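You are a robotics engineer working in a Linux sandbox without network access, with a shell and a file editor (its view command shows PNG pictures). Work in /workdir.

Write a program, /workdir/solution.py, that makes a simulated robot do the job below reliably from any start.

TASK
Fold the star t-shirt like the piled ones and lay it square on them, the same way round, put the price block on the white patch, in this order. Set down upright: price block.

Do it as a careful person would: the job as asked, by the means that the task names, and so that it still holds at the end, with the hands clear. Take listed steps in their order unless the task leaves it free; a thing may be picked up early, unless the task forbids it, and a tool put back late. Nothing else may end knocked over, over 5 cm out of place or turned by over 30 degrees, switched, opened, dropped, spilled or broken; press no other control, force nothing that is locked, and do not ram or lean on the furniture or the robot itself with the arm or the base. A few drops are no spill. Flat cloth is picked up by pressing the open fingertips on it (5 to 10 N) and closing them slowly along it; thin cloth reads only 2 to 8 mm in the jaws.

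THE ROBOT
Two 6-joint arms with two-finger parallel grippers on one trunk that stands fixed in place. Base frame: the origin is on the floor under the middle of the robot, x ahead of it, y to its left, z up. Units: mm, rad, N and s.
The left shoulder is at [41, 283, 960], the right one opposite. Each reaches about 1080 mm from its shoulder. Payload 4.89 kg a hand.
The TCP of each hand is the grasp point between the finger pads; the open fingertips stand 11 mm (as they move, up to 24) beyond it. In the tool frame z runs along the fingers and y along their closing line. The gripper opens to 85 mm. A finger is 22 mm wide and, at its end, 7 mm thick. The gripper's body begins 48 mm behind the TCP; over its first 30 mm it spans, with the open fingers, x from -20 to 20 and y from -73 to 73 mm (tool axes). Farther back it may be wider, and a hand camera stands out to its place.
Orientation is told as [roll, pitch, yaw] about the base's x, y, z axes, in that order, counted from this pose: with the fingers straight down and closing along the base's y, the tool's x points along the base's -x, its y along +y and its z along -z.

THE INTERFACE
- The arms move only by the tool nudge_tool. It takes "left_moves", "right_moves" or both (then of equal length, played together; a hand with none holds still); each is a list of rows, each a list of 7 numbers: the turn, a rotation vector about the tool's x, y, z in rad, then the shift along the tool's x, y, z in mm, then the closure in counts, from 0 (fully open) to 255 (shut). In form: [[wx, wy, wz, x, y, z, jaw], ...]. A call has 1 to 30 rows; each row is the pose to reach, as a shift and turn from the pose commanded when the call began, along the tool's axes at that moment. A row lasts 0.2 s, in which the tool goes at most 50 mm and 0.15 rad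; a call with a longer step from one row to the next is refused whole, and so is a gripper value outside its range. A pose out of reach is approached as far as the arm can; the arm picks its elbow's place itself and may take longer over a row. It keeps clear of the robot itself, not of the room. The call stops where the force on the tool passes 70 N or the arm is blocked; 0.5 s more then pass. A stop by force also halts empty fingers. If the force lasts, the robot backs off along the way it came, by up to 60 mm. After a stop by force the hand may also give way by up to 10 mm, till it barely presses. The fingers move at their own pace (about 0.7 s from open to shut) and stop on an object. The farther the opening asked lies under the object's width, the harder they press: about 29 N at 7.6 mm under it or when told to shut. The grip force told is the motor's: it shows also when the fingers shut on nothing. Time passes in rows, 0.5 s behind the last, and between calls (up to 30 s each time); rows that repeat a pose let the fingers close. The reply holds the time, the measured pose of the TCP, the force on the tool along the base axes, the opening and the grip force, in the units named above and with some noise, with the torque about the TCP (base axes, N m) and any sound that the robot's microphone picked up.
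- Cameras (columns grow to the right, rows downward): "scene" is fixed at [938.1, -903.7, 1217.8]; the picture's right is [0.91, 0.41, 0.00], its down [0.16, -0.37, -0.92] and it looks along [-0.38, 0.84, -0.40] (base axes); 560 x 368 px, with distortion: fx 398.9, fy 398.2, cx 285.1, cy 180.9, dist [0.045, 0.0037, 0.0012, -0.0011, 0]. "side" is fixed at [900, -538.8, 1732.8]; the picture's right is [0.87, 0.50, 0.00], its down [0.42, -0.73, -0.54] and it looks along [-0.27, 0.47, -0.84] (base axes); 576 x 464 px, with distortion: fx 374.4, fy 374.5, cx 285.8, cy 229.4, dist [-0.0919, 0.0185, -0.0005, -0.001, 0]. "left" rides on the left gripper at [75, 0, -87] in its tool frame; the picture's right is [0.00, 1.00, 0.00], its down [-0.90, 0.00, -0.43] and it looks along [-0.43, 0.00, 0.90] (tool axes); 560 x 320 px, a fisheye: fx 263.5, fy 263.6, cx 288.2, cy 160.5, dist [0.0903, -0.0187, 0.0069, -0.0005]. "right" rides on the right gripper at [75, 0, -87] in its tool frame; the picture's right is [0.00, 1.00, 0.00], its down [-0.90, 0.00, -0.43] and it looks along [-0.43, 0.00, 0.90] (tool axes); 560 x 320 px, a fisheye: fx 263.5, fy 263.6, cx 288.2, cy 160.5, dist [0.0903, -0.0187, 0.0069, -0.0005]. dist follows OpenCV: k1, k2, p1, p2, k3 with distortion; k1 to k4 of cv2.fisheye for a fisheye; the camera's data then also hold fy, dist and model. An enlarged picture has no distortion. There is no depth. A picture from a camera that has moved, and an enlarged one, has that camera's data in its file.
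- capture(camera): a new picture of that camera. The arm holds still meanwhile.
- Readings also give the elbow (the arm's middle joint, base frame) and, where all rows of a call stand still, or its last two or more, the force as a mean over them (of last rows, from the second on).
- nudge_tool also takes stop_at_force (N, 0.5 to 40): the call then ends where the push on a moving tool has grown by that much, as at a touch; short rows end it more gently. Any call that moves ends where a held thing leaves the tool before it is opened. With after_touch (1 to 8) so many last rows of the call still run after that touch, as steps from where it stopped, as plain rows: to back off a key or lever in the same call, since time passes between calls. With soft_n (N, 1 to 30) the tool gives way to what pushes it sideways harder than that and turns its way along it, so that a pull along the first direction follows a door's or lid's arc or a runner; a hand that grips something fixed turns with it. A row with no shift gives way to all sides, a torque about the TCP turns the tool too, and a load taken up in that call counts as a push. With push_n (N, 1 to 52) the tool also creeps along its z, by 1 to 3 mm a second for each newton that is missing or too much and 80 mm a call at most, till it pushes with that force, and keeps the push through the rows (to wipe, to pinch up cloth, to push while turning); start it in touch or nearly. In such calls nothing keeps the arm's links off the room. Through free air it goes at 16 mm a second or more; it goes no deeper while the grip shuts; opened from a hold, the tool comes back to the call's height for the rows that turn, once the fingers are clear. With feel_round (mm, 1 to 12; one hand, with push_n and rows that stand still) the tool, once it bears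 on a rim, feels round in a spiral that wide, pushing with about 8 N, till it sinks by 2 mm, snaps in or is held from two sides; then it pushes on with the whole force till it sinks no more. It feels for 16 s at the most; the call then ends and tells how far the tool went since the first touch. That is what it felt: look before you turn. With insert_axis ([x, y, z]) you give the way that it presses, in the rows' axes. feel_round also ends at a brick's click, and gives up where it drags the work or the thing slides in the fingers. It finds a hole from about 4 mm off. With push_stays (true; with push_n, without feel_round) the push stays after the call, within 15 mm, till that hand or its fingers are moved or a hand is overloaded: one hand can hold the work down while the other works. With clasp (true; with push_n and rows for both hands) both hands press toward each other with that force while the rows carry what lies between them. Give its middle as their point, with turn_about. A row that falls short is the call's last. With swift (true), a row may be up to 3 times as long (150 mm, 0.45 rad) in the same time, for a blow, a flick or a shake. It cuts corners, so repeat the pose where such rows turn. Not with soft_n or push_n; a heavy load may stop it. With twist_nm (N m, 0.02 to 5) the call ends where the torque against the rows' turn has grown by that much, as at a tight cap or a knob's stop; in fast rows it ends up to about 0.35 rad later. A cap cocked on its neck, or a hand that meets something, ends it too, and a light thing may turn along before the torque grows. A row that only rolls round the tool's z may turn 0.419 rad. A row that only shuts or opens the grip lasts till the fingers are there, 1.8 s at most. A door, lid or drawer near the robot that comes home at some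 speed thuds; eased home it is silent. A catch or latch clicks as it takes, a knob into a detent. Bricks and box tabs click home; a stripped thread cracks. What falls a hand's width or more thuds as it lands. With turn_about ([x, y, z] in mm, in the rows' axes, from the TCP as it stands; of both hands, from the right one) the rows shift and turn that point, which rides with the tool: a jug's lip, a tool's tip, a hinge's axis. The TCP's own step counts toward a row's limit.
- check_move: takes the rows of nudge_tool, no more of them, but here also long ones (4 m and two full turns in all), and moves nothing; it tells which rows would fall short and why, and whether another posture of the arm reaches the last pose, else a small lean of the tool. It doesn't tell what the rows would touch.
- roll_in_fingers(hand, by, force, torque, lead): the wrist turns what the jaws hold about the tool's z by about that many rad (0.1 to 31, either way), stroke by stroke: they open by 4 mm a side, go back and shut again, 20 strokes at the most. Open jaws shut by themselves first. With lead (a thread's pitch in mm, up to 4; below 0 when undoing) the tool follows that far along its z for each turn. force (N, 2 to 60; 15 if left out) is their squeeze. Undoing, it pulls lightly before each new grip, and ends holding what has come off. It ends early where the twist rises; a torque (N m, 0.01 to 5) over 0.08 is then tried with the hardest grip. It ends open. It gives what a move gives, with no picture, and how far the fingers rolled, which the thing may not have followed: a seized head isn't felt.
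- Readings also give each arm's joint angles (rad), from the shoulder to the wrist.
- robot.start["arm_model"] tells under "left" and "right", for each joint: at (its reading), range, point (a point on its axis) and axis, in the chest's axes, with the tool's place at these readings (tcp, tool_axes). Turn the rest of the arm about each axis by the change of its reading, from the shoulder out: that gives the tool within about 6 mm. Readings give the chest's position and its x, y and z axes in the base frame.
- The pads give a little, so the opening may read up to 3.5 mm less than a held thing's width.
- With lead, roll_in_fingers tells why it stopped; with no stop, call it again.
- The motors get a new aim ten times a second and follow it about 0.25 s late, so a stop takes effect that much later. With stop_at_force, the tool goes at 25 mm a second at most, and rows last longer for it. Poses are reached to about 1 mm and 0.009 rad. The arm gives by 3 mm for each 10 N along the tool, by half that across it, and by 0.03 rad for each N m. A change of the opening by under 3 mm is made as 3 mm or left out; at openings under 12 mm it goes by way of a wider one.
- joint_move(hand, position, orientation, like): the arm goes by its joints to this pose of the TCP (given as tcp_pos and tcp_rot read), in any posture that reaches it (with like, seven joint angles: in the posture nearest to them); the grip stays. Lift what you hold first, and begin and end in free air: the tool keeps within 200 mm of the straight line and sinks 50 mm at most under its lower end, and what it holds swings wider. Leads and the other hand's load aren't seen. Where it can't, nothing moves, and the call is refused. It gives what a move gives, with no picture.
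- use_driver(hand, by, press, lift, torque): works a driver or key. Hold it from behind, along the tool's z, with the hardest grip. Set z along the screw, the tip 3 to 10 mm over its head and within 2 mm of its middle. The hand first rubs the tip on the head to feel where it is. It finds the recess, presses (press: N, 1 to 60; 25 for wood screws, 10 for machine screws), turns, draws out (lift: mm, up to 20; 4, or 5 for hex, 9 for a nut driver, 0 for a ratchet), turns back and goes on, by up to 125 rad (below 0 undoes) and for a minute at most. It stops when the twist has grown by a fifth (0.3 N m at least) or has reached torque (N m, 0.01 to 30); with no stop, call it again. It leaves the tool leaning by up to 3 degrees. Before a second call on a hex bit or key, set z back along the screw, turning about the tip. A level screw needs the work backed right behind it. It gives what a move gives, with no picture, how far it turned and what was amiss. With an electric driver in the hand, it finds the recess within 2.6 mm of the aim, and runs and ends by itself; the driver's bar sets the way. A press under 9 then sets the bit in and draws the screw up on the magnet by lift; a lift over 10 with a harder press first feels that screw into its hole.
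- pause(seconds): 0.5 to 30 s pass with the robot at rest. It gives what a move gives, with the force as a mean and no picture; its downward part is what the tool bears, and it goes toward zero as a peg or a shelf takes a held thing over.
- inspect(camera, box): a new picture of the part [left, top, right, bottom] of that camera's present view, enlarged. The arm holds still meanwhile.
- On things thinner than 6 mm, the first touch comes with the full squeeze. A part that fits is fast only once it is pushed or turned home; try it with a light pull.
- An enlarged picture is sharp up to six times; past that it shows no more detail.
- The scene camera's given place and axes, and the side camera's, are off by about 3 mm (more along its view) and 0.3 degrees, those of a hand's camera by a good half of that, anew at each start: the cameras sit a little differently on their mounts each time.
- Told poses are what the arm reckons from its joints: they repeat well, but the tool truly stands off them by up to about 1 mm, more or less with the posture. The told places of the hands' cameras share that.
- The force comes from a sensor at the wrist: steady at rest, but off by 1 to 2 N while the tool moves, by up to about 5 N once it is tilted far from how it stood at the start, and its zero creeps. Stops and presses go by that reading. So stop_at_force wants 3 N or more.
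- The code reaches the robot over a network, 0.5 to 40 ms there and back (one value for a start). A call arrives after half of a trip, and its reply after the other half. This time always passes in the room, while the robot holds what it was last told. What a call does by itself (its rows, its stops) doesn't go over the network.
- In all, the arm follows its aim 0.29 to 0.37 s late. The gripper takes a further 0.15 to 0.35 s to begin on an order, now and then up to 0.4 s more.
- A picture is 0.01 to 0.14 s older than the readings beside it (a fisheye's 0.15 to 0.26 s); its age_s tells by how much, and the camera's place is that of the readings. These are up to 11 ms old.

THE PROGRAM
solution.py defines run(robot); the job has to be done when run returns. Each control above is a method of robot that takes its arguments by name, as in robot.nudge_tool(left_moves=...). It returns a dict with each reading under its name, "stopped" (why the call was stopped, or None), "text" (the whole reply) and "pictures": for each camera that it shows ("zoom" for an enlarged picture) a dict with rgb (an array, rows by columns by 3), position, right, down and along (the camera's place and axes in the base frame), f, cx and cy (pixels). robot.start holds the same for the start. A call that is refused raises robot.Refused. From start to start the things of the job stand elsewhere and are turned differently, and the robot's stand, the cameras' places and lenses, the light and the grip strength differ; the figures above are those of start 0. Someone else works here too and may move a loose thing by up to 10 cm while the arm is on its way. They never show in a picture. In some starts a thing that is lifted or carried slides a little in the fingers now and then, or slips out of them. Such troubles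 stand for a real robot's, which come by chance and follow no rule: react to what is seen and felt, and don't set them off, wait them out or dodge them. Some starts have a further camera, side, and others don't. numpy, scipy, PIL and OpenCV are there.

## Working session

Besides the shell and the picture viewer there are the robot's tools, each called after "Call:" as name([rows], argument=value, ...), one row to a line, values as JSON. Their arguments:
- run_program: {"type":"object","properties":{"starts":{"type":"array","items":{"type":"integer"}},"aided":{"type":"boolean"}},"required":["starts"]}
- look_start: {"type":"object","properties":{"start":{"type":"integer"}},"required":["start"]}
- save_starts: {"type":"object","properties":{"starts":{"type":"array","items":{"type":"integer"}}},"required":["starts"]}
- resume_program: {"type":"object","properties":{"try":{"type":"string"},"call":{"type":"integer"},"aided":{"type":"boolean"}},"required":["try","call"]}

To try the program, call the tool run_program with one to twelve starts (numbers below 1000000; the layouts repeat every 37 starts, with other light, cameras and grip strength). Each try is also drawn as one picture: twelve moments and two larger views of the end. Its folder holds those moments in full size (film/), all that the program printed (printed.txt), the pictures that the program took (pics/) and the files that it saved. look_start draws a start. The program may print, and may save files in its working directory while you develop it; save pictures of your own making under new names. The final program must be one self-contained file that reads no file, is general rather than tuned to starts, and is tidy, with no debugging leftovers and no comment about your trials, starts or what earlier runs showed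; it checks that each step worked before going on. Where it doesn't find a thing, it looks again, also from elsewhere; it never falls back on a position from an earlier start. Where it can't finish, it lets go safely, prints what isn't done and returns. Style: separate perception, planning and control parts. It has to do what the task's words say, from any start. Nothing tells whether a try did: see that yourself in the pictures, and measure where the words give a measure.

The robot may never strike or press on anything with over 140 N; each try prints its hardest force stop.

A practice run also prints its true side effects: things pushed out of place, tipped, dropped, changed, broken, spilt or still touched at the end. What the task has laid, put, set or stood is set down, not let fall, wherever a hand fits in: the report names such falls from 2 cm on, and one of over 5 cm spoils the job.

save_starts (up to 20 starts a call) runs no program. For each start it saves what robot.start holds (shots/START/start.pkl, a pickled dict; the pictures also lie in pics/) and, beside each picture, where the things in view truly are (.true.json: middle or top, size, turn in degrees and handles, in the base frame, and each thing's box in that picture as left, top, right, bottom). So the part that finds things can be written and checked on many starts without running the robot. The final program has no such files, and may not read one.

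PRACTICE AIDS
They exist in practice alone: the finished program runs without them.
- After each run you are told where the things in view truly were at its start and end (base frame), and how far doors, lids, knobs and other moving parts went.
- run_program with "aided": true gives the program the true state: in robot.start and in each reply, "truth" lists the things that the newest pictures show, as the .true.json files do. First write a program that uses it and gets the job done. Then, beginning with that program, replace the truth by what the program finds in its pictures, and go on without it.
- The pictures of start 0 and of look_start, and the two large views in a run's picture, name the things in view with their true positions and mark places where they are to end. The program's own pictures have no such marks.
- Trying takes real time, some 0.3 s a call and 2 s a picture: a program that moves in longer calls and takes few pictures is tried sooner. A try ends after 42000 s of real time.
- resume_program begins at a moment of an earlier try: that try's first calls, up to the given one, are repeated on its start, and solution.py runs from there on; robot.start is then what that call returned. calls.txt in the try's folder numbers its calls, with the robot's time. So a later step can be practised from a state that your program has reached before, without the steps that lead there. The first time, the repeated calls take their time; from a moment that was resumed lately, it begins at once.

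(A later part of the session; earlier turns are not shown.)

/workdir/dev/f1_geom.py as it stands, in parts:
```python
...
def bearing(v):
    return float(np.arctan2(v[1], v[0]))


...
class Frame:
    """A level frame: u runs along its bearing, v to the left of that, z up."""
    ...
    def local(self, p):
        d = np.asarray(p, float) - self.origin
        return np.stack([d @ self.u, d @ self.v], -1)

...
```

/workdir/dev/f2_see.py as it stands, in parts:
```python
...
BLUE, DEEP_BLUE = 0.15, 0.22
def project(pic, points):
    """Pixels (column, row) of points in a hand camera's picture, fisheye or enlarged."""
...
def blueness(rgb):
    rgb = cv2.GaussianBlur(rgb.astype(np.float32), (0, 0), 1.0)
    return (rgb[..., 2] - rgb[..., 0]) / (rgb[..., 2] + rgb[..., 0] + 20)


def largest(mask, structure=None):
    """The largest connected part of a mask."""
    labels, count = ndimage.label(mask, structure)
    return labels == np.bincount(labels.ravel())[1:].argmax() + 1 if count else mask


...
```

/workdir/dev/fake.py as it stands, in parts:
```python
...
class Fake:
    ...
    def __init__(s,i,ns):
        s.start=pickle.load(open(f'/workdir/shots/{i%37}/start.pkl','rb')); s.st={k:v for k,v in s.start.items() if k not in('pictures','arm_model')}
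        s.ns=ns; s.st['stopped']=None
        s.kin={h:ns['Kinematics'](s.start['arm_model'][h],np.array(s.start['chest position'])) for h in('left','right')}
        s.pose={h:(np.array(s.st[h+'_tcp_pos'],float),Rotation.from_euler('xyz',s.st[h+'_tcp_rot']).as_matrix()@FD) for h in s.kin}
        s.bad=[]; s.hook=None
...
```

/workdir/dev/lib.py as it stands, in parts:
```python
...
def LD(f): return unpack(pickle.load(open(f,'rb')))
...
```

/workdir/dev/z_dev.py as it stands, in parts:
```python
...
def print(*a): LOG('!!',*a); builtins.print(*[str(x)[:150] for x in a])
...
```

```bash
cd /workdir/dev; cat f5_job.py
```

```text
# --------------------------------------------------------------------------
# The job
# --------------------------------------------------------------------------

LOOKOUTS = [{"left": (510, 400, 1310), "right": (510, -200, 1310)},
            {"left": (600, 150, 1310), "right": (600, -350, 1310)},
            {"left": (520, 600, 1310), "right": (560, 100, 1310)}]
PASSES, LAYS, MISFIT_LIMIT = 12, 3, 24.0
ASKEW = 2.43  # by how much the shirt lies turned when it is laid down by two opposite corners
FOUR_LAYERS = 3.2  # the least opening with both halves of the doubled shirt in the jaws


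class Job:
    def __init__(self, robot):
        self.rig = Rig(robot)
        self.arms, self.site = self.rig.arms, Site()
        self.hem_corner = None  # a point that is nearest to a hem corner of the lying shirt, if one is known
        self.tip_hand = None  # the hand that last took the shirt by a tip

    # Looking

    def look(self, hand, frame, u_range, v_range, z=0.0, step=1.5, swing=0.0):
        """A top view from a hand's camera. The other hand makes way unless it holds something."""
        corners = np.array([frame.point(u, v, z) for u in u_range for v in v_range])
        ways = {hand: [view_from_above(self.arms[hand], corners, self.site.table.angle + swing)]}
        if not self.rig.holds(OTHER[hand]):
            ways[OTHER[hand]] = [parking(self.arms, self.site.table, OTHER[hand])]
        self.rig.move(ways, rest=2)
        margin = np.array([-20, 20])
        return TopView(self.rig.enlarge(hand, corners), frame, u_range + margin, v_range + margin, z, step)

    def seek(self, what, find, hand, *where):
        """What a finder makes of a top view, looking from other sides till it finds something."""
        reason = ""
        for swing in (0.0, 0.45, -0.45):
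            try:
                found = find(self.look(hand, *where, swing=swing))
            except Trouble as trouble:
                found, reason = None, f": {trouble}"
            if found is not None:
                return found
        raise Trouble(f"{what} is not to be seen{reason}")

    def sight_board(self):
        for lookout in LOOKOUTS:
            self.rig.move({h: [(np.array(lookout[h], float), tool_frame(0, 0.2), JAW_WIDTH)] for h in HANDS}, rest=2)
            found = find_board([self.rig.capture(h) for h in HANDS])
            if found:
                return found
        raise Trouble("the pile and the white patch are not to be seen")

    def locate_pile(self):
        site = self.site
        site.pile, site.pile_size, site.pile_shirt = self.seek(
            "the pile", find_pile, "right", site.pile, (-140, 140), (-130, 130))

    def locate_patch(self):
        site = self.site
        site.patch = self.seek("the white patch", find_patch, "right", site.patch, (-80, 80), (-130, 130), 0, 1.0)

    def locate_tub(self):
        site = self.site
        site.tub = self.seek("the tub", find_tub, "left", site.table, (10, 410), (350, site.table_end + 50), TUB_HEIGHT, 2.0)

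    def locate_shirt(self, v_range, about):
        """The frame of the shirt that lies chest up on the table, and its rim in that frame."""
        def find(view):
            shirt = find_star(view, about)
            return shirt and (shirt, Silhouette(view).rim_in(shirt))

        return self.seek("the star", find, "left", self.site.table, (0, 400), v_range, 6)

    def survey(self):
        site = self.site
        board, star_height = self.sight_board()
        site.table = Frame(at_height(board.origin, self.rig.feel_height("right", board.point(60, 210, 12))), board.angle)
        site.patch = Frame(site.table.point(0, 0, BOARD_HEIGHT), board.angle)
        site.pile = Frame(site.patch.point(PATCH_TO_PILE, 0, star_height + 5), board.angle)
        edge = self.seek("the table's edge", find_edge, "left", site.table, (-140, 0), (170, 520), 0, 2.0)
        site.table = edge.at(0, edge.local(board.origin)[1])
        leftwards = site.table.at(0, 0, -np.pi / 2)
        end = self.seek("the table's end", find_edge, "left", leftwards, (-1000, -650), (40, 440), 0, 2.0)
        site.table_end = site.table.local(end.origin)[1]
        self.locate_pile()
        self.locate_tub()
        site.tub_home, site.board_home = site.tub, site.board()

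    # The tub and the board

    def slide_tub(self, goal):
        rig, site = self.rig, self.site
        for _ in range(4):
            if dist(site.tub.origin, goal.origin) < 20 and abs(wrap(site.tub.angle - goal.angle)) < 0.15:
                return
            (p, rot), (q, end_rot) = wall_grips(self.arms["left"], [site.tub, goal])
            try:
                rig.move({"left": [(p + 110 * UP, rot, 34), (p + 40 * UP,)]})
                if not rig.move({"left": [(p,)]}, stop_at_force=8):
                    rig.carry({"left": [(p - UP, rot, 0)]}, rest=3)
                    rig.carry({"left": [(p + 2 * UP,), (q + 2 * UP, end_rot), (q,)]})
            except Trouble as trouble:
                print(f"The tub: {trouble}.")
            rig.let_go(["left"], 30)
            self.locate_tub()
        raise Trouble("the tub does not go where it should")

    def make_room(self):
        self.slide_tub(self.site.tub_aside())

    def return_tub(self):
        self.locate_tub()
        self.slide_tub(self.site.tub_home)

    def shift_board(self, shift=0):
        """Pushes the board till it stands that far to the left of its place."""
        rig, site = self.rig, self.site
        for _ in range(4):
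            distance, before = shift - site.board_shift(), site.board()
            if abs(distance) < 15:
                return
            (p, rot, _), (q, _, _) = board_push(self.arms["right"], before, distance)
            rig.move({"right": [lean(self.arms["right"], p + 120 * UP, rot), (p + 40 * UP, rot)]})
            rig.move({"right": [(p - 6 * UP,)]}, stop_at_force=4)
            level = rig.aim["right"][0][2] + 0.5
            if level < p[2] + 4:
                rig.move({"right": [(at_height(p, level),), (at_height(q, level),)]}, stop_at_force=20)
            rig.move({"right": [(rig.aim["right"][0] - 15 * unit(q - p) + 3 * UP,)]})
            rig.let_go(["right"], 0)
            self.locate_patch()
            site.pile = Frame(site.pile.origin + site.board().origin - before.origin, site.patch.angle)
        raise Trouble("the board does not go where it should")

    # The shirt

    def take_from_tub(self):
        """Takes the shirt with the left hand if it is heaped in the tub; returns whether it was."""
        rig, site = self.rig, self.site
        view = self.look("left", site.tub, (-130, 130), (-150, 150), 40)
        heap = Silhouette(view, site.tub.beyond(view.points, TUB_SIZE) < 0)
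        if heap.area < 12000:
            return False
        p = heap.middle()
        rot = tool_frame(site.table.angle, least_tilt(self.arms["left"], p, site.table.angle) or 0.0)
        for height in (58, 42, 30):
            rig.move({"left": [(p + 165 * UP, rot, 52), (p + height * UP,), (p + (height - 1) * UP, None, 0)]}, rest=4)
            if rig.holds("left"):
                return True
        raise Trouble("the fingers get no hold of the heap")

    def pick_up(self):
        """Takes the shirt from the tub, the table or the pile; returns the hand that holds it."""
        site, near = self.site, self.hem_corner
        self.hem_corner = self.tip_hand = None
        if near is None and self.take_from_tub():
            return "left"
        view = self.look("left", site.table, (10, 450), (-280, site.table_end), 10, 2.5)
        shirt = Silhouette(view, site.board().beyond(view.points, BOARD_SIZE) > 20)
        if shirt.area > 5000:
            hand, pinch = pick_up_pinch(self.arms, site, shirt, site.table.point(150, 600) if near is None else near)
        else:
            shoulder = site.pile.point(60, 55, 20)
            hand, pinch = "right", Pinch(shoulder, self.arms["right"].outward(shoulder), 40)
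        if not self.rig.pinch({hand: pinch}):
            raise Trouble("the fingers get no hold of the shirt")
        if near is not None:
            self.tip_hand = hand
        return hand

    def hold_up(self, hand, other_waypoint):
        """Lifts the shirt to where it hangs free, while the other hand makes way."""
        arm, tip, place = self.arms[hand], self.rig.tip(hand), hanging_place(self.arms, self.site.table)
        way = [lean(arm, place.point(0, 0, HANG_HEIGHT), tool_frame(arm.outward(place.origin)), 1.2)]
        if tip[2] < place.origin[2] + 330:
            way.insert(0, lean(arm, at_height(tip, place.origin[2] + 340), tool_frame(arm.outward(tip)), 0.5))
        self.rig.move({hand: way, OTHER[hand]: [other_waypoint]})

    def take_lowest(self, hand):
        """The hand takes the lowest tip of the shirt that hangs from the other. Returns how far down that was."""
        rig, top = self.rig, self.rig.tip(OTHER[hand])
        direction = self.arms[hand].outward(top)
        rot = tool_frame(direction, 1.3)
        for guess in (360, 280, 440):
            if not rig.holds(OTHER[hand]):
                raise Trouble("the shirt slipped out of a hand")
            tip, pics = top - guess * UP, []
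            for swing, rest in (-0.55, 9), (0.45, 2), (0.0, 2):
                rig.move({hand: [view_from_beside(at_height(top, tip[2]), direction + SIDE[hand] * swing)]}, rest=rest)
                pics.append(rig.capture(hand))
                if len(pics) > 1 and (tip := lowest_tip(pics, top, self.site.table.origin[2] + 70)) is None:
                    break
            else:
                p, ahead = tip + 15 * UP, rot[:, 2]
                rig.move({hand: [(p - 110 * ahead - 45 * UP, rot, 80), (p + 2 * ahead - 28 * UP,), (p + 2 * ahead,),
                                 (p - 3 * ahead, None, 0)]}, rest=4)
                if rig.holds(hand):
                    self.tip_hand = hand
                    return dist(top, tip)
                rig.move({hand: [(p - 6 * ahead, None, 70), (p - 120 * ahead,)]})
        raise Trouble("the fingers get no hold of the lowest tip")

    def take_corners(self, first):
        """Passes the shirt on by its lowest tips till both hands hold one. Returns how far apart those are."""
        rig, table, second, by_tip = self.rig, self.site.table, OTHER[first], first == self.tip_hand
        self.hold_up(first, parking(self.arms, table, second))
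        length = self.take_lowest(second)
        if by_tip:
            return length
        place = hanging_place(self.arms, table)
        rig.carry(way_through(self.arms, [(abreast(place, 0, 420, 0.8 * length), 0.9)]), 240)
        p = rig.aim[first][0]
        rig.move({first: [(p + UP, None, JAW_WIDTH)]}, rest=2)
        self.hold_up(second, (p - 220 * heading(self.arms[first].outward(place.origin)) + 40 * SIDE[first] * table.v,))
        return self.take_lowest(first)

    def lay_askew(self, length):
        """Lays the shirt down by two corners. The left hand keeps its hem corner; returns the shirt's frame."""
        rig, table = self.rig, self.site.table
        spread, lay = askew_lay(self.arms, table, hanging_place(self.arms, table), min(450, length + 20))
        rig.carry(spread, 240, rest=1)
        rig.carry(lay)
        left, right = map(rig.tip, HANDS)
        line = Frame((left + right) / 2, bearing(left - right) - np.pi / 2)
        rig.let_go(["right"], 45)
        silhouette = self.seek("the shirt", Silhouette, "right", table, (-10, 380), (140, 580), 5)
        shirt, share = silhouette.fit(outline(-ARMPIT, SHOULDER), line.angle - ASKEW)
        _, mirrored = silhouette.fit(outline(-SHOULDER, ARMPIT), line.angle + ASKEW)
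        if mirrored > max(share, 0.75):
            self.hem_corner = right
            raise Trouble("the hem corner was in the right hand")
        if share < 0.75:
            self.hem_corner = line.point(-600, -300 if find_star(silhouette.view, 0) else 300)
            raise Trouble("the hands did not hold opposite corners")
        self.tip_hand = "left"
        return shirt

    def lay_flat(self, shirt):
        """Takes the shoulder above the held hem corner and spreads the shirt by that side."""
        rig, table = self.rig, self.site.table
        shoulder = Pinch(shirt.point(-66, -145, 2), wrap(shirt.angle + np.pi), 30, apart=1)
        if not rig.pinch({"right": shoulder}):
            raise Trouble("the fingers get no hold of the shoulder")
        lift, lay = flat_lay(self.arms, table, {"left": (rig.tip("left"), tool_frame(table.angle)),
                                                "right": (rig.tip("right"), tool_frame(shoulder.direction, shoulder.tilt))})
        rig.carry(lift, 240, rest=3)
        rig.carry(lay)
        rig.let_go(HANDS, 45)

    def double_up(self, shift):
        """Folds the hem half of the spread shirt under its chest half. Returns the frame of the fold."""
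        rig, table = self.rig, self.site.table
        for _ in range(3):
            self.hem_corner = table.point(450, 850)  # the far one, by which a shirt on its chest turns over
            shirt, rim = self.locate_shirt((130, 610), table.angle - np.pi / 2)
            self.hem_corner = table.point(-100, 850)
            pinches = waist_pinches(table, shirt, rim)
            self.hem_corner = self.tip_hand = None
            if rig.pinch(pinches):
                ways = rig.first_clear(half_lay(self.arms, table, shirt, pinches, shift))
                rig.carry({h: way[:3] for h, way in ways.items()}, rest=4)
                rig.carry({h: way[3:] for h, way in ways.items()}, 170)
                left, right = map(rig.tip, HANDS)
                rig.let_go(HANDS, 22)
                return Frame((left + right) / 2, bearing(left - right) - np.pi / 2)
            rig.let_go(HANDS, 32)
        raise Trouble("the fingers get no hold of the waist")

    def lay_on_pile(self, fold):
        """Lays the doubled shirt on the pile, turning both of its sides under on the way."""
        rig, site = self.rig, self.site
        self.locate_pile()
        for shoulder in (-26, -32, -32, -40):
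            shirt, rim = self.locate_shirt(site.table.local(fold.origin)[1] + np.array([-280, 80]), fold.angle)
            found = find_waist_fold(rim)
            if found is None:
                raise Trouble("it is not evenly doubled")
            slope, waist = found
            pinches = side_pinches(shirt, waist + slope * SIDE_FOLD, shoulder)
            aside = pinches["left"].point - 60 * shirt.u + 165 * UP
            rig.move({"left": [lean(self.arms["left"], aside, tool_frame(shirt.angle, 0.3), gap=34)]})
            if rig.pinch(pinches) and rig.gap("right") > FOUR_LAYERS:
                break
            rig.let_go(HANDS, 40)
        else:
            raise Trouble("the fingers get no hold of the side fold")
        rise, carry = pile_lay(self.arms, site, shirt, pinches, waist)
        rig.carry(rig.first_clear(rise), 170)
        ways = rig.first_clear(carry)
        rig.carry({h: way[:6] for h, way in ways.items()}, rest=6)
        rig.carry({h: way[6:8] for h, way in ways.items()}, 150, rest=1)
        rig.carry({h: way[8:] for h, way in ways.items()}, 150)
        rig.let_go(HANDS, 26)

    def keep_one_hold(self):
        """Opens the hands but for one that holds the shirt and may keep it. Returns that hand, or None."""
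        keeper = next((h for h in HANDS if self.rig.holds(h) and self.hem_corner is None), None)
        others = [h for h in HANDS if h != keeper and self.rig.opening[h] < 60]
        if others:
            self.rig.let_go(others, 60)
        return keeper

    def put_down(self):
        """Lays the shirt on the table if a hand still has it."""
        self.hem_corner = None
        hand, table = self.keep_one_hold(), self.site.table
        if hand:
            self.hold_up(hand, parking(self.arms, table, OTHER[hand]))
            place = hanging_place(self.arms, table).point(0, 100, 40)
            self.rig.move({hand: [lean(self.arms[hand], place, tool_frame(self.arms[hand].outward(place)))]}, 150)
            self.rig.let_go([hand], 60)

    def fold_shirt(self):
        site, lays = self.site, 0
        shift = needed_shift(self.arms["left"], site)
        for _ in range(PASSES):
            try:
                if site.board_shift() > 25:
                    self.put_down()
                    self.shift_board()
                length = self.take_corners(self.keep_one_hold() or self.pick_up())
                self.lay_flat(self.lay_askew(length))
                fold = self.double_up(shift)
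                self.shift_board(shift)
                self.lay_on_pile(fold)
                lays += 1
                off = self.seek("the pile", lambda view: misfit(view, site), "right", site.pile, (-140, 140), (-120, 120), 25)
                if off <= MISFIT_LIMIT:
                    return
                if lays == LAYS:
                    print(f"Not done well: the shirt lies on the pile, but {off:.0f} mm off.")
                    return
                raise Trouble(f"it lies {off:.0f} mm off the pile")
            except Trouble as trouble:
                print(f"The shirt is taken up anew: {trouble}.")
        raise Trouble("it did not come out right")

    # The price block

    def move_block(self, block):
        """Carries the block to the patch, low and lengthwise, so that it would not tip if it slipped."""
        rig, patch, arm = self.rig, self.site.patch, self.arms["right"]
        p, rot = block_grip(arm, block, patch.angle + np.pi / 2)
        q, end_rot = block_grip(arm, patch, patch.angle + np.pi / 2)
        rig.move({"right": [(p + 90 * UP, rot, 56)]}, rest=2)
        around = [block.point(u, v, BLOCK_HEIGHT) for u in (-60, 60) for v in (-60, 60)]
        again = find_block(TopView(rig.enlarge("right", around), block, (-60, 60), (-60, 60), BLOCK_HEIGHT))
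        if again is None or dist(again.origin, block.origin) > 10:
            raise Trouble("it is no longer where it was seen")
        rig.move({"right": [(p + 32 * UP,)]})
        if rig.move({"right": [(p,)]}, stop_at_force=5):
            raise Trouble("the fingers met something")
        rig.carry({"right": [(p, rot, 0)]}, rest=4)
        if abs(rig.gap("right") - BLOCK_SIZE[0]) > 6:
            raise Trouble("the fingers do not hold it across its width")
        over = q + 24 * UP
        rig.carry({"right": [(at_height(p, over[2]),), (over + patch.local(p)[1] * patch.v, end_rot), (over,)]}, 120, rest=1)
        rig.move({"right": [(q - 3 * UP,)]}, 25, stop_at_force=4)

    def set_down_block(self):
        """Opens the right hand, first lowering what it may hold till that stands."""
        rig = self.rig
        p = rig.aim["right"][0]
        if rig.holds("right") and abs(rig.state["right_wrist_force"][2]) < 3 and p[2] > self.site.patch.origin[2] + 40:
            rig.move({"right": [(at_height(p, self.site.table.origin[2] + BLOCK_HEIGHT - 5),)]}, 25, stop_at_force=4)
        rig.let_go(["right"], 56)

    def place_block(self):
        site = self.site
        self.locate_patch()
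        for _ in range(6):
            block = site.on_support(
                self.seek("the price block", find_block, "right", site.table, (0, 300), (-320, 110), BLOCK_HEIGHT + 4))
            if site.on_patch(block):
                return
            try:
                self.move_block(block)
            except Trouble as trouble:
                print(f"The price block: {trouble}.")
            self.set_down_block()
        raise Trouble("it does not come to stand on the patch")

    # Ending

    def withdraw(self):
        self.rig.move({h: [parking(self.arms, self.site.table, h)] for h in HANDS})


def succeeds(step, what):
    try:
        step()
    except Trouble as trouble:
        print(f"Not done: {what}, as {trouble}.")
        return False
    return True


def run(robot):
    job = Job(robot)
    if not succeeds(job.survey, "the whole job"):
        return
    folded = succeeds(job.make_room, "folding the shirt") and succeeds(job.fold_shirt, "folding the shirt")
    if not folded:
        print("Not done: placing the price block, which comes after the shirt.")
        succeeds(job.put_down, "laying the shirt down")
    succeeds(job.shift_board, "putting the board back")
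    succeeds(job.return_tub, "putting the tub back")
    if folded:
        succeeds(job.place_block, "placing the price block")
    succeeds(job.withdraw, "taking the hands away")
```

```bash
cd /workdir/dev; cat z_dev.py x1.py x2.py; cat sum.sh; cat ../tmp/t_two.py; cat ../tmp/t_hang.py; cat lib.py
```

```text
# ---- development hooks ----
import time, pickle, os, traceback, builtins
_log=open('log.txt','w',buffering=1); _T0=time.time(); _N=[0]; _J=[None]
def LOG(*a): _log.write(' '.join(str(np.round(x,1).tolist() if isinstance(x,np.ndarray) else round(float(x),2) if isinstance(x,float) else x) for x in a)+'\n')
def print(*a): LOG('!!',*a); builtins.print(*[str(x)[:150] for x in a])
def START(): return int(os.getcwd().split('start')[-1].split('_')[0])
def SAVE(tag,**kw):
    os.makedirs('d',exist_ok=True); _N[0]+=1
    def pack(x):
        if isinstance(x,dict): return {k:(cv2.imencode('.png',v)[1].tobytes() if k=='rgb' else pack(v)) for k,v in x.items()}
        if isinstance(x,(list,tuple)): return [pack(v) for v in x]
        if isinstance(x,Frame): return {'origin':x.origin,'angle':x.angle}
        return x
    pickle.dump(pack(kw),open(f'd/{_N[0]:03d}_{tag}.pkl','wb'))
def STAR(rig): return next((t for t in rig.state.get('truth') or [] if 'star' in t['name']),None)
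def _wrap(owner,name,after=None,before=None):
    f=owner[name] if isinstance(owner,dict) else getattr(owner,name)
    def g(*a,**k):
        if before: before(*a,**k)
        r=f(*a,**k)
        if after:
            try: after(r,*a,**k)
            except Exception: LOG('hook',name,traceback.format_exc()[-200:])
        return r
    owner.__setitem__(name,g) if isinstance(owner,dict) else setattr(owner,name,g)
def _trace(s,rig,control,**k):
    if control=='nudge_tool':
        hs=[h for h in HANDS if h+'_moves' in k]
        LOG(f"   t={s['t']} r={time.time()-_T0:.0f} n={len(k[hs[0]+'_moves'])}",*[f"{h[0]}:{np.round(s[h+'_tcp_pos']).astype(int).tolist()} F{s[h+'_wrist_force']} gap {s[h+'_finger_gap']}" for h in hs],(s['stopped'] or '')[:90],s['text'][max(0,s['text'].find('short')-100):][:250] if 'short' in s.get('text','') else '')
    if control=='check_move' and 'short' in s['text']: LOG('   check',s['text'][:160])
    if control=='inspect': rig.ZOOM=s['pictures']['zoom']
    if control=='capture': rig.WHOLE=s['pictures'][k['camera']]; rig.TRUTH=s.get('truth')
_wrap(Rig,'_call',_trace)
_STAGE=['']
def _stage(n):
    def b(job,*a,**k): _STAGE[0]=n; _J[0]=job; LOG('==',n)
    _wrap(Job,n,before=b)
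for _n in 'survey make_room shift_board put_down return_tub pick_up take_corners lay_askew lay_flat double_up lay_on_pile place_block withdraw'.split(): _stage(_n)
def _looked(view,job,hand,frame,ur,vr,z=0.0,step=1.5,swing=0.0):
    rig=job.rig; T=job.site.table; SAVE(_STAGE[0],pic=rig.ZOOM,frame=frame,ur=ur,vr=vr,z=z,step=step,truth=rig.TRUTH,T=T)
    t=STAR(rig)
    if t and _STAGE[0] in('lay_askew','double_up','lay_on_pile'): LOG('   truth',np.round(T.local(np.array(t['own_corners']+[t['neck']]))).astype(int).tolist(),t['lies_open'],'top',t['top_z']-740)
_wrap(Job,'look',_looked)
def _fr(F): return None if F is None else (np.round(F.origin).astype(int).tolist(),round(float(np.degrees(F.angle)),1))
def _sought(r,job,what,*a): LOG('seek',what,_fr(r) if isinstance(r,Frame) else [_fr(x) if isinstance(x,Frame) else np.round(x).tolist() if np.size(x)<3 else '' for x in r] if isinstance(r,tuple) else r if isinstance(r,float) else '')
_wrap(Job,'seek',_sought)
_wrap(Rig,'feel_height',lambda r,*a:LOG('height',r))
_G=globals()
_wrap(_G,'find_board',lambda r,pics:(SAVE('board',pics=pics),LOG('board',r and (_fr(r[0]),round(r[1])))))
def _tip(r,pics,top,floor):
    if len(pics)==3 or r is None:
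        rig=_J[0].rig; t=STAR(rig); SAVE('hang',pics=pics,top=top,truth=t,tip=r)
        if r is None: return LOG('TIP none')
        if t: oc=np.array(t['own_corners']); i=int(np.linalg.norm(oc-r,axis=1).argmin()); LOG('TIP',i,r-oc[i],round(dist(top,r)),(top[2]-oc[:,2]))
        else: LOG('TIP ?',round(dist(top,r)))
_wrap(_G,'lowest_tip',_tip)
_wrap(Silhouette,'fit',lambda r,*a:LOG('fit',float(r[1]),_fr(r[0])))
_wrap(_G,'waist_pinches',lambda r,T,S,rim:LOG('flat hem',rim[np.abs(rim[:,1])<60,0].min(),[S.local(p.point) for p in r.values()]))
_wrap(_G,'find_waist_fold',lambda r,rim:LOG('half waist',r and np.array(r)*[100,1],'top',rim[np.abs(rim[:,1])<100,0].max(),'end',rim[np.abs(rim[:,1]+112)<11,0].max(),'b',rim[:,1].min(),rim[:,1].max()))
_wrap(Rig,'pinch',lambda r,rig,ps:LOG('pinch',r,{h:round(float(p.tilt),2) for h,p in ps.items()}))
_wrap(Rig,'first_clear',lambda r,rig,c:LOG('tilts',{h:round(float(np.arccos(-w[-1][1][2,2])),2) for h,w in r.items()}))
def _misfit(r,view,site):
    rig=_J[0].rig; P=site.pile; S=find_star(view,P.angle); rim=Silhouette(view).rim_in(P); t=STAR(rig)
    LOG('PILED',float(r),'star',S and site.pile_shirt.local(S.point(-161,0))+[161,0],S and float(np.degrees(S.angle-P.angle)),'rim',rim.min(0),rim.max(0))
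    if t:
        LOG('PILED truth',np.round(P.local(np.array(t['corners']))).astype(int).tolist(),t.get('size'),'top',t['top_z']-P.origin[2],'neck',P.local(t['neck']),'own',np.round(P.local(np.array(t['own_corners']))).astype(int).tolist(),'pile',[(np.round(P.local(x['centre'])).tolist(),round(x['yaw']+90-np.degrees(P.angle))) for x in rig.state['truth'] if 'folded' in x['name']])
    SAVE('piled',pic=rig.ZOOM,frame=P,ur=(-140,140),vr=(-140,140),z=25,step=1.5,truth=t,T=site.table)
    box=[P.point(a,b,c) for a in(-125,125) for b in(-105,105) for c in(-45,45)]
    SNAP('end',box)
    if SIDES:
        for tag,d in(('near',0),('right',1.35)):
            rot=tool_frame(P.angle+d,0.75); cam=P.point(0,0,160)-330*heading(P.angle+d)
            try: rig.move({'right':[(cam-rot@CAMERA_IN_TOOL,rot,85)]},rest=1); SAVE(tag,pic=rig.enlarge('right',box))
            except Trouble as e: LOG('side view',e)
SIDES=True
_wrap(_G,'misfit',_misfit)
def SNAP(tag,pts,cam='scene'):
    robot=_J[0].rig.robot; v=robot.capture(camera=cam)['pictures'][cam]; px=project(v,pts); size=np.array(v['rgb'].shape[1::-1])
    low=np.clip(px.min(0)-10,0,size-30); high=np.clip(px.max(0)+10,low+30,size)
    SAVE(tag,pic=robot.inspect(camera=cam,box=[int(x) for x in(*low,*high)])['pictures']['zoom'])
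_run=run
def run(robot):
    try:
        if 'EXPERIMENT' in _G: EXPERIMENT()
        _run(robot)
    except Exception: print(traceback.format_exc()[-140:]); LOG(traceback.format_exc())

def EXPERIMENT():
    global PASSES, LAYS
    PASSES, LAYS = 4, 1

def EXPERIMENT():
    global _run
    def _run(robot):
        job=Job(robot); rig=job.rig; site=job.site; job.survey()
        B=site.table.under(site.patch.origin,site.pile.angle-site.table.angle).at(140,0)
        for hand,v0,v1 in(('right',-150,-131+80),('left',230,131)):
            d=B.angle-SIDE[hand]*np.pi/2
            tilt=least_tilt(job.arms[hand],B.point(0,v1,3),d,0.15); rot=tool_frame(d,tilt)
            P=lambda v,z:B.point(0,v,z+11*abs(rot[2,0]))-rot[:,2]*11
            LOG('tilt',tilt)
            rig.move({hand:[(P(v0,120),rot,85),(P(v0,25),)],OTHER[hand]:[parking(job.arms,site.table,OTHER[hand])]})
            LOG(rig.move({hand:[(P(v0,2),)]},stop_at_force=5))
            for s in(0.25,0.5,0.75,1):
                if rig.move({hand:[(P(v0+s*(v1-v0),2),)]},stop_at_force=25): break
            rig.move({hand:[(P(v1+10*SIDE[hand],10),),(P(v1+20*SIDE[hand],120),)]})
            site.patch=job.seek("the white patch", find_patch, "right", site.patch, (-80, 80), (-130, 130), 0, 1.0)
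            LOG([(t['name'],t.get('centre',t.get('top')),t.get('yaw')) for t in rig.TRUTH])
#!/bin/bash
cd /workdir/runs; for d in $1_*; do s=${d##*start}; echo -n "$s L$((${s%%_*}%37)): "; grep -E "^(!!|TIP|fit|pinch F|flat|half|PILED [0-9i]|tilts|Trace)" $d/log.txt | sed -E "s/TIP ([0-9?]) (\[[^]]*\] )?([0-9]+).*/T\1:\3/; s/fit ([0-9.]+).*/f\1/; s/flat hem ([-0-9]+).*/hem\1/; s/The shirt is taken up anew: //; s/a move ended early: //; s/'left': //; s/'right': //; s/tilts //; s/; the commanded.*//; s/ b -.*//; s/half waist //" | cut -c1-90 | tr '\n' ';' | cut -c1-${2:-900}; echo; done
import sys; sys.path.insert(0,'/workdir/dev')
from lib import *
import re
for run in sys.argv[1].split(','):
  for d in sorted(glob.glob(f'/workdir/runs/{run}_*')):
    fs=sorted(glob.glob(d+'/d/*_hang.pkl'))
    if len(fs)<2: continue
    x=pickle.load(open(fs[1],'rb')); 
    if not x['truth'] or x['tip'] is None: continue
    oc=np.array(x['truth']['own_corners']); F=Frame(x['top'],bearing(x['top']-[60,420,0]))
    log=open(d+'/log.txt').read(); t=[m.end() for m in re.finditer('TIP',log)]
    gap=re.search(r'gap ([\d.]+)',log[t[1]:]).group(1); fit=re.search(r'fit ([\d.]+)',log)
    L=lambda p:np.r_[F.local(p),p[2]-x['top'][2]].round().astype(int).tolist()
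    print(d[-4:],int(d.split('start')[1])%37,'tip',L(x['tip']),'hem',L(oc[1]),'sleeve',L(oc[2]),'gap',gap,'fit',fit and fit.group(1))
import sys; sys.path.insert(0,'/workdir/dev')
from lib import *
ims=[]
for s in sys.argv[1].split(','):
    f=sorted(glob.glob(f'/workdir/runs/0*_start{s}/d/*_hang.pkl'))[int(sys.argv[2])]; x=LD(f); oc=np.array(x['truth']['own_corners'])
    for p in x['pics']:
        c=project(p,at_height(x['top'],x['tip'][2]+40)); M=np.array([[2.,0,120-2*c[0]],[0,2.,90-2*c[1]]])
        im=cv2.warpAffine(bgr(p),M,(240,200),flags=cv2.INTER_CUBIC)
        for q,col in((oc[1],(0,255,0)),(oc[2],(0,0,255)),(x['tip'],(0,255,255))):
            cv2.circle(im,tuple(int(v) for v in M@np.r_[project(p,q),1]),3,col,1)
        cv2.putText(im,s,(3,13),0,0.42,(0,255,255),1); ims.append(im)
show(ims,6,240); print('ok')
import pickle,glob,os,sys,json
import numpy as np,cv2
sys.path.insert(0,'/workdir/dev')
for f in('f1_geom.py','f2_see.py','f3_plan.py'): exec(open('/workdir/dev/'+f).read())
from sheet import sheet
def unpack(x):
    if isinstance(x,dict):
        if set(x)=={'origin','angle'}: return Frame(x['origin'],x['angle'])
        return {k:(cv2.imdecode(np.frombuffer(v,np.uint8),1) if k=='rgb' else unpack(v)) for k,v in x.items()}
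    if isinstance(x,list): return [unpack(v) for v in x]
    return x
def LD(f): return unpack(pickle.load(open(f,'rb')))
def G(run,tag): return sorted(glob.glob(f'/workdir/runs/{run}/d/*_{tag}.pkl'),key=lambda f:(f.split('/')[3][:3],int(f.split('start')[1].split('/')[0].split('_')[0]),f))
def name(f): return f.split('/')[3].replace('_start','/')+' '+os.path.basename(f)[:-4]
def bgr(p,txt=None):
    im=np.ascontiguousarray((p['rgb'] if isinstance(p,dict) else p)[:,:,::-1])
    if txt: cv2.putText(im,txt,(3,13),0,0.42,(0,255,255),1)
    return im
def rectify(pic,T,ur,vr,z,res=1.5):
    U,V=np.meshgrid(np.arange(ur[1],ur[0],-res),np.arange(vr[1],vr[0],-res),indexing='ij')
    q=project(pic,T.origin+U[...,None]*T.u+V[...,None]*T.v+UP*z).astype(np.float32)
    return cv2.remap(pic['rgb'],q[...,0],q[...,1],cv2.INTER_LINEAR)
def show(ims,cols,w): sheet(ims,'/workdir/tmp/s.jpg',cols,w,w)
def view_of(d):
    m=np.array([-20,20]); return TopView(d['pic'],d['frame'],d['ur']+m,d['vr']+m,d['z'],d['step'])
def truth(i):
    th={}
    for f in glob.glob(f'/workdir/shots/{i%37}/pics/*.true.json'):
        for t in json.load(open(f))['things']: th[t['name']]=t
    return th
def tile(f,w,gamma=1.0):
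    d=LD(f)
    if 'frame' in d:
        m=np.array([-20,20]); ur,vr=d['ur']+m,d['vr']+m
        im=rectify(d['pic'],d['frame'],ur,vr,d['z'],max(vr[1]-vr[0],(ur[1]-ur[0])/1.0)/w)
    else:
        im=(d['pic'] if 'pic' in d else d['pics'][-1])['rgb']; k=min(w/im.shape[1],0.88*w/im.shape[0]); im=cv2.resize(im,None,fx=k,fy=k,interpolation=cv2.INTER_AREA)
    return bgr(im,name(f)[4:])
```

```bash
cd /workdir; python3 tmp/t_two.py 021 022 2>&1 | cut -c1-200 | head -70
```

```text
3367 0 tip [-52, 23, -454] hem [-65, 23, -458] sleeve [21, -8, -441] gap 1.6 fit 1.0
3369 2 tip [-35, 32, -462] hem [-32, 13, -472] sleeve [34, 37, -460] gap 2.4 fit 0.79
3370 3 tip [53, 26, -474] hem [-24, 31, -478] sleeve [36, 19, -469] gap 80.3 fit 0.46
3371 4 tip [-22, 7, -458] hem [-29, 7, -464] sleeve [27, 60, -444] gap 2.8 fit 1.0
3372 5 tip [-37, 37, -442] hem [-49, 37, -454] sleeve [44, -6, -444] gap 2.4 fit 0.88
3373 6 tip [-41, 39, -450] hem [-52, 36, -451] sleeve [44, -1, -443] gap 1.9 fit 0.86
3374 7 tip [-18, 46, -450] hem [-27, 58, -453] sleeve [15, -27, -438] gap 2.4 fit 0.97
3376 9 tip [-19, 52, -450] hem [-31, 54, -457] sleeve [30, -9, -445] gap 1.9 fit 1.0
3377 10 tip [-38, 13, -454] hem [-59, 11, -456] sleeve [-1, 10, -441] gap 2.8 fit 1.0
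3378 11 tip [-36, 37, -450] hem [-54, 38, -449] sleeve [42, -5, -433] gap 1.5 fit 1.0
3380 13 tip [-35, -33, -454] hem [-40, -32, -456] sleeve [-32, 64, -432] gap 2.9 fit 0.92
3382 15 tip [-41, -47, -446] hem [-53, -45, -448] sleeve [7, -5, -432] gap 2.5 fit 1.0
```

```bash
cd /workdir; python3 tmp/t_two.py 022 2>&1 | cut -c1-200 | head -70; dev/sum.sh 022 420
```

```text
3404 0 tip [59, -14, -474] hem [-41, 51, -476] sleeve [27, 6, -466] gap 5.5 fit 0.37
3405 1 tip [4, 40, -454] hem [-48, 31, -458] sleeve [10, 51, -443] gap 2.7 fit 0.49
3407 3 tip [-45, -12, -454] hem [-54, -9, -458] sleeve [-38, 41, -443] gap 21.1 fit 0.55
3408 4 tip [-42, 68, -438] hem [-46, 74, -444] sleeve [37, -27, -435] gap 2.6 fit 1.0
3413 9 tip [-56, 32, -450] hem [-69, 32, -455] sleeve [14, -4, -442] gap 2.8 fit 0.99
3418 14 tip [-54, -27, -446] hem [-68, -22, -449] sleeve [-17, 28, -431] gap 2.5 fit 0.98
3421 17 tip [-12, 18, -458] hem [-35, 20, -460] sleeve [7, 58, -442] gap 28.9 fit 0.6
3423 19 tip [-2, 16, -454] hem [-47, 17, -456] sleeve [7, 27, -442] gap 3.3 fit 0.45
3425 21 tip [-19, 39, -430] hem [-66, 42, -434] sleeve [1, 32, -427] gap 1.3 fit 0.41
3433 29 tip [38, 5, -446] hem [-28, 12, -460] sleeve [17, 17, -438] gap 16.0 fit 0.34
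3440 36 tip [-68, -8, -450] hem [-75, -12, -453] sleeve [2, 12, -438] gap 2.7 fit 1.0
3404 L0: T3:261;T2:478;f0.37;f0.27;!! the hands did not hold opposite corners.;T3:477;f0.94;f0.31;hem-426;{0.0, 0.0};[-2.6, -217.7] top 2.82 end -9.95;{0.3, 0.25};{0.55, 0.3};PILED 16.73 star [-14.7, -3.5] 1.26 rim [-113.5, -98.0] [104.8, 107.5];

3405 L1: T3:257;T2:456;f0.49;f0.5;!! the hands did not hold opposite corners.;T3:383;f0.46;f0.41;!! the hands did not hold opposite corners.;T3:437;f0.5;f0.4;!! the hands did not hold opposite corners.;T2:394;f0.74;f0.47;!! the hands did not hold opposite corners.;!! Not done: folding the shirt, as it did not come out right.;!! Not done: placing the price block, which comes after the shirt.;

3407 L3: T3:263;T1:456;f0.55;f0.6;!! the hands did not hold opposite corners.;T3:390;f0.54;f0.34;!! the hands did not hold opposite corners.;T2:478;f0.91;f0.5;!! the star is not to be seen.;T3:458;f0.68;f0.43;!! the hands did not hold opposite corners.;!! Not done: folding the shirt, as it did not come out right.;!! Not done: placing the price block, which comes after the shirt.;

3408 L4: T3:283;T1:445;f1.0;f0.31;hem-426;{0.15, 0.0};[-7.7, -218.3] top 14.45 end 16.75;{0.34, 0.3};{0.64, 0.3};PILED 24.3 star [-12.2, -3.9] -1.61 rim [-112.0, -114.4] [118.9, 101.5];!! Not done well: the shirt lies on the pile, but 24 mm off.;

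3413 L9: T3:261;T1:455;f0.99;f0.45;hem-431;{0.0, 0.0};[-2.9, -218.8] top 6.15 end -1.2;{0.3, 0.0};{0.55, 0.3};PILED 17.77 star [-8.0, -13.7] 4.19 rim [-115.0, -105.5] [114.4, 101.5];

3418 L14: T3:280;T1:450;f0.98;f0.49;hem-422;{0.43, 0.2};[-2.9, -218.8] top 0.74 end -30.07;[-2.2, -219.9] top -1.63 end -34.79;[-1.5, -222.1] top -2.94 end -39.89;[-2.9, -222.1] top -2.25 end -40.52;{0.34, 0.35};{0.98, 0.38};PILED 24.48 star [11.8, 4.9] -10.51 rim [-120.9, -112.9] [107.9, 94.0];!! Not done well: the shirt lies on the pile, but 24 mm off.;!! The price block: it is no longer where it was seen.;!! The price block

3421 L17: T3:265;T1:459;f0.6;f0.47;!! the hands did not hold opposite corners.;T3:383;f0.46;f0.43;!! the hands did not hold opposite corners.;T0:467;!! stopped in row 12 (right hand): the held thing left the tool;T0:469;T2:419;f0.36;f0.65;!! the hands did not hold opposite corners.;!! Not done: folding the shirt, as it did not come out right.;!! Not done: placing the price block, which comes after the shirt.;

3423 L19: T3:249;T2:454;f0.45;f0.72;!! the hands did not hold opposite corners.;T3:401;f0.53;f0.41;!! the hands did not hold opposite corners.;T0:458;f0.49;f0.47;!! the hands did not hold opposite corners.;T2:310;f0.53;f0.26;!! the hands did not hold opposite corners.;!! Not done: folding the shirt, as it did not come out right.;!! Not done: placing the price block, which comes after the shirt.;!! Not done: putting the tub bac

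3425 L21: T3:255;T2:432;f0.41;f0.35;!! the hands did not hold opposite corners.;T3:384;f0.52;f0.54;!! the hands did not hold opposite corners.;T3:374;f0.57;f0.38;!! the hands did not hold opposite corners.;T0:470;f0.41;f0.32;!! the hands did not hold opposite corners.;!! Not done: folding the shirt, as it did not come out right.;!! Not done: placing the price block, which comes after the shirt.;!! Not done: putting the tub bac

3432 L28: !! Not done: the whole job, as the table is not to be felt.;

3433 L29: T3:273;T2:448;f0.34;f0.68;!! the hands did not hold opposite corners.;T0:418;f0.45;f0.83;!! the hem corner was in the right hand.;T2:413;f0.64;f0.52;!! the hands did not hold opposite corners.;T1:452;f0.36;f0.73;!! the hands did not hold opposite corners.;!! Not done: folding the shirt, as it did not come out right.;!! Not done: placing the price block, which comes after the shirt.;

3440 L36: T3:260;T1:455;f1.0;f0.46;hem-426;{0.43, 0.2};[-6.2, -225.3] top -0.11 end -21.06;{0.39, 0.45};{0.95, 0.38};PILED 13.5 star [10.9, -1.1] -2.57 rim [-110.5, -100.2] [121.1, 94.0];
```

```bash
cd /workdir; cat > tmp/t_tip.py <<'EOF'
import sys; sys.path.insert(0,'/workdir/dev')
from lib import *
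def hull(pics, top, floor, step=4.0, sway=9):
    across = np.arange(-180, 181, step)
    heights = np.arange(floor, top[2] - 120, step)
    grid = np.stack(np.meshgrid(top[0] + across, top[1] + across, heights, indexing="ij"), -1)
    cells = np.arange(grid.size // 3)
    for pic in pics:
        blue = blueness(pic["rgb"]) > DEEP_BLUE
        openings = cv2.GaussianBlur(pic["rgb"], (0, 0), 1.0).max(-1) < 35
        cloth = ndimage.binary_dilation(blue, iterations=30, mask=blue | openings)
        swaying = ndimage.maximum_filter1d(cloth, sway, axis=1)
        pixels = project(pic, grid.reshape(-1, 3)[cells])
        cells = cells[ndimage.map_coordinates(swaying, pixels.T[::-1], order=0)]
    solid = np.zeros(grid.shape[:3], bool)
    solid.flat[cells] = True
    body = largest(solid, np.ones((3, 3, 3)))
    return grid[body]
for run in sys.argv[1].split(','):
  for d in sorted(glob.glob(f'/workdir/runs/{run}_*')):
    for k,f in enumerate(sorted(glob.glob(d+'/d/*_hang.pkl'))):
        if str(k) not in sys.argv[2]: continue
        x=LD(f)
        if not x['truth'] or x['tip'] is None: continue
        oc=np.array(x['truth']['own_corners']); F=Frame(x['top'],bearing(x['top']-x['pics'][-1]['position']))
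        P=hull(x['pics'],x['top'],810.,3.0)
        L=lambda p:np.r_[F.local(p),p[2]-x['top'][2]]
        out=[]
        def desc(t):
            i=int(np.linalg.norm(oc-t,axis=1).argmin()); return f"{i}{(L(t)-L(oc[i])).round().astype(int).tolist()}".replace(' ','').ljust(16)
        for s in (0.2,0.35,0.5):
            sc=P[:,2]+s*F.local(P)[:,0]; w=np.exp((sc.min()-sc)/1.5); t=np.average(P,0,w); out.append(desc(t))
        o=np.argsort(oc[:,2])
        print(d[-4:],k,'old',desc(x['tip']),*out,'low',o[0],o[1],(L(oc[o[1]])-L(oc[o[0]])).round().astype(int).tolist())
EOF
python3 tmp/t_tip.py 021,022 1; python3 tmp/t_tip.py 022 0
```

```text
3367 1 old 1[13,0,4]        1[-7,1,5]        1[-16,-3,7]      1[-39,-20,18]    low 1 2 [86, -31, 17]
3369 1 old 1[-3,19,10]      1[-8,10,13]      1[-21,-4,18]     1[-43,-15,27]    low 1 2 [66, 24, 12]
3370 1 old 2[17,7,-5]       2[-16,4,-4]      1[19,-18,14]     1[-48,-36,42]    low 1 2 [60, -12, 9]
3371 1 old 1[6,0,6]         1[-9,1,7]        1[-17,-1,9]      1[-28,-5,13]     low 1 2 [56, 53, 20]
3372 1 old 1[12,0,12]       1[-8,2,13]       1[-22,-5,18]     1[-56,-31,31]    low 1 2 [93, -42, 10]
3373 1 old 1[11,3,1]        1[0,2,4]         1[-16,-5,9]      1[-60,-38,26]    low 1 2 [96, -37, 8]
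3374 1 old 1[9,-12,3]       1[1,-12,8]       1[-13,-10,12]    1[-27,-5,18]     low 1 2 [43, -86, 15]
3376 1 old 1[11,-1,7]       1[6,-3,8]        1[-12,-14,14]    1[-68,-56,34]    low 1 2 [60, -62, 12]
3377 1 old 1[21,2,2]        1[-6,3,4]        1[-15,0,6]       1[-38,-14,16]    low 1 2 [58, 0, 15]
3378 1 old 1[17,-1,-1]      1[0,-2,2]        1[-13,-9,6]      1[-49,-36,20]    low 1 2 [95, -42, 16]
3380 1 old 1[5,-1,2]        1[-4,-2,5]       1[-13,-5,8]      1[-39,-15,18]    low 1 2 [8, 96, 24]
3382 1 old 1[12,-2,2]       1[2,-1,4]        1[-5,-2,5]       1[-14,-3,8]      low 1 2 [60, 40, 16]
3404 1 old 2[32,-20,-8]     1[19,-11,11]     1[-1,-8,17]      1[-38,-35,33]    low 1 2 [68, -45, 10]
3405 1 old 2[-6,-11,-11]    1[-4,4,6]        1[-13,0,10]      1[-33,-14,18]    low 1 2 [58, 21, 15]
3407 1 old 1[9,-3,4]        1[-10,-4,4]      1[-15,-7,6]      1[-25,-11,10]    low 1 2 [16, 50, 15]
3408 1 old 1[4,-6,6]        1[-6,-9,7]       1[-15,-12,9]     1[-23,-17,12]    low 1 2 [84, -101, 9]
3413 1 old 1[13,1,5]        1[-4,1,8]        1[-13,-3,10]     1[-32,-18,18]    low 1 2 [83, -36, 13]
3418 1 old 1[14,-5,3]       1[2,-3,2]        1[0,-3,2]        1[-3,-4,3]       low 1 2 [51, 50, 18]
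3421 1 old 1[24,-1,2]       1[-6,-3,4]       1[-11,-3,6]      1[-16,-5,7]      low 1 2 [42, 39, 18]
3423 1 old 2[-10,-10,-12]   1[-4,-1,3]       1[-15,-5,7]      1[-34,-15,14]    low 1 2 [55, 10, 14]
3425 1 old 2[-20,7,-3]      1[0,-6,5]        1[-5,-7,6]       1[-8,-8,6]       low 1 2 [67, -10, 7]
3433 1 old 2[21,-12,-8]     1[16,-2,20]      1[-28,-21,33]    1[-46,-31,39]    low 1 2 [45, 6, 22]
3440 1 old 1[7,5,3]         1[-5,3,3]        1[-11,0,5]       1[-19,-4,8]      low 1 2 [78, 25, 15]
3404 0 old 3[-36,-31,-6]    3[-70,-54,-4]    3[-79,-63,-3]    3[-83,-68,-2]    low 3 2 [24, -155, 60]
3405 0 old 3[-18,-1,-7]     3[-29,-5,-5]     3[-44,-12,-2]    3[-55,-18,2]     low 3 0 [-7, -72, 69]
3407 0 old 3[-22,-4,-6]     3[-51,-15,-4]    3[-64,-22,-1]    3[-76,-27,4]     low 3 0 [-18, -70, 65]
3408 0 old 3[-11,-1,-6]     3[-17,-1,-5]     3[-19,-1,-5]     3[-21,-1,-5]     low 3 0 [1, -52, 90]
3413 0 old 3[-21,-12,-4]    3[-56,-29,-2]    3[-75,-40,2]     0[-73,36,-48]    low 3 0 [-21, -86, 57]
3418 0 old 3[-3,-5,-6]      3[-13,-6,-8]     3[-15,-6,-9]     3[-17,-7,-9]     low 3 0 [11, -42, 90]
3421 0 old 3[-21,-9,-7]     3[-53,-25,-2]    3[-62,-31,-1]    3[-67,-34,1]     low 3 0 [-37, -61, 65]
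3423 0 old 3[-17,-2,-10]    3[-24,-4,-9]     3[-30,-7,-7]     3[-40,-12,-3]    low 3 0 [-22, -52, 50]
3425 0 old 3[-9,1,-9]       3[-19,1,-11]     3[-48,-8,-2]     0[-86,23,-43]    low 3 0 [-26, -51, 62]
3433 0 old 3[-17,-6,-8]     3[-40,-19,-4]    3[-56,-34,-1]    3[-70,-47,3]     low 3 0 [3, -82, 64]
3440 0 old 3[-19,0,-7]      3[-46,-11,-6]    3[-57,-17,-4]    3[-90,-34,10]    low 3 0 [-9, -65, 56]
```

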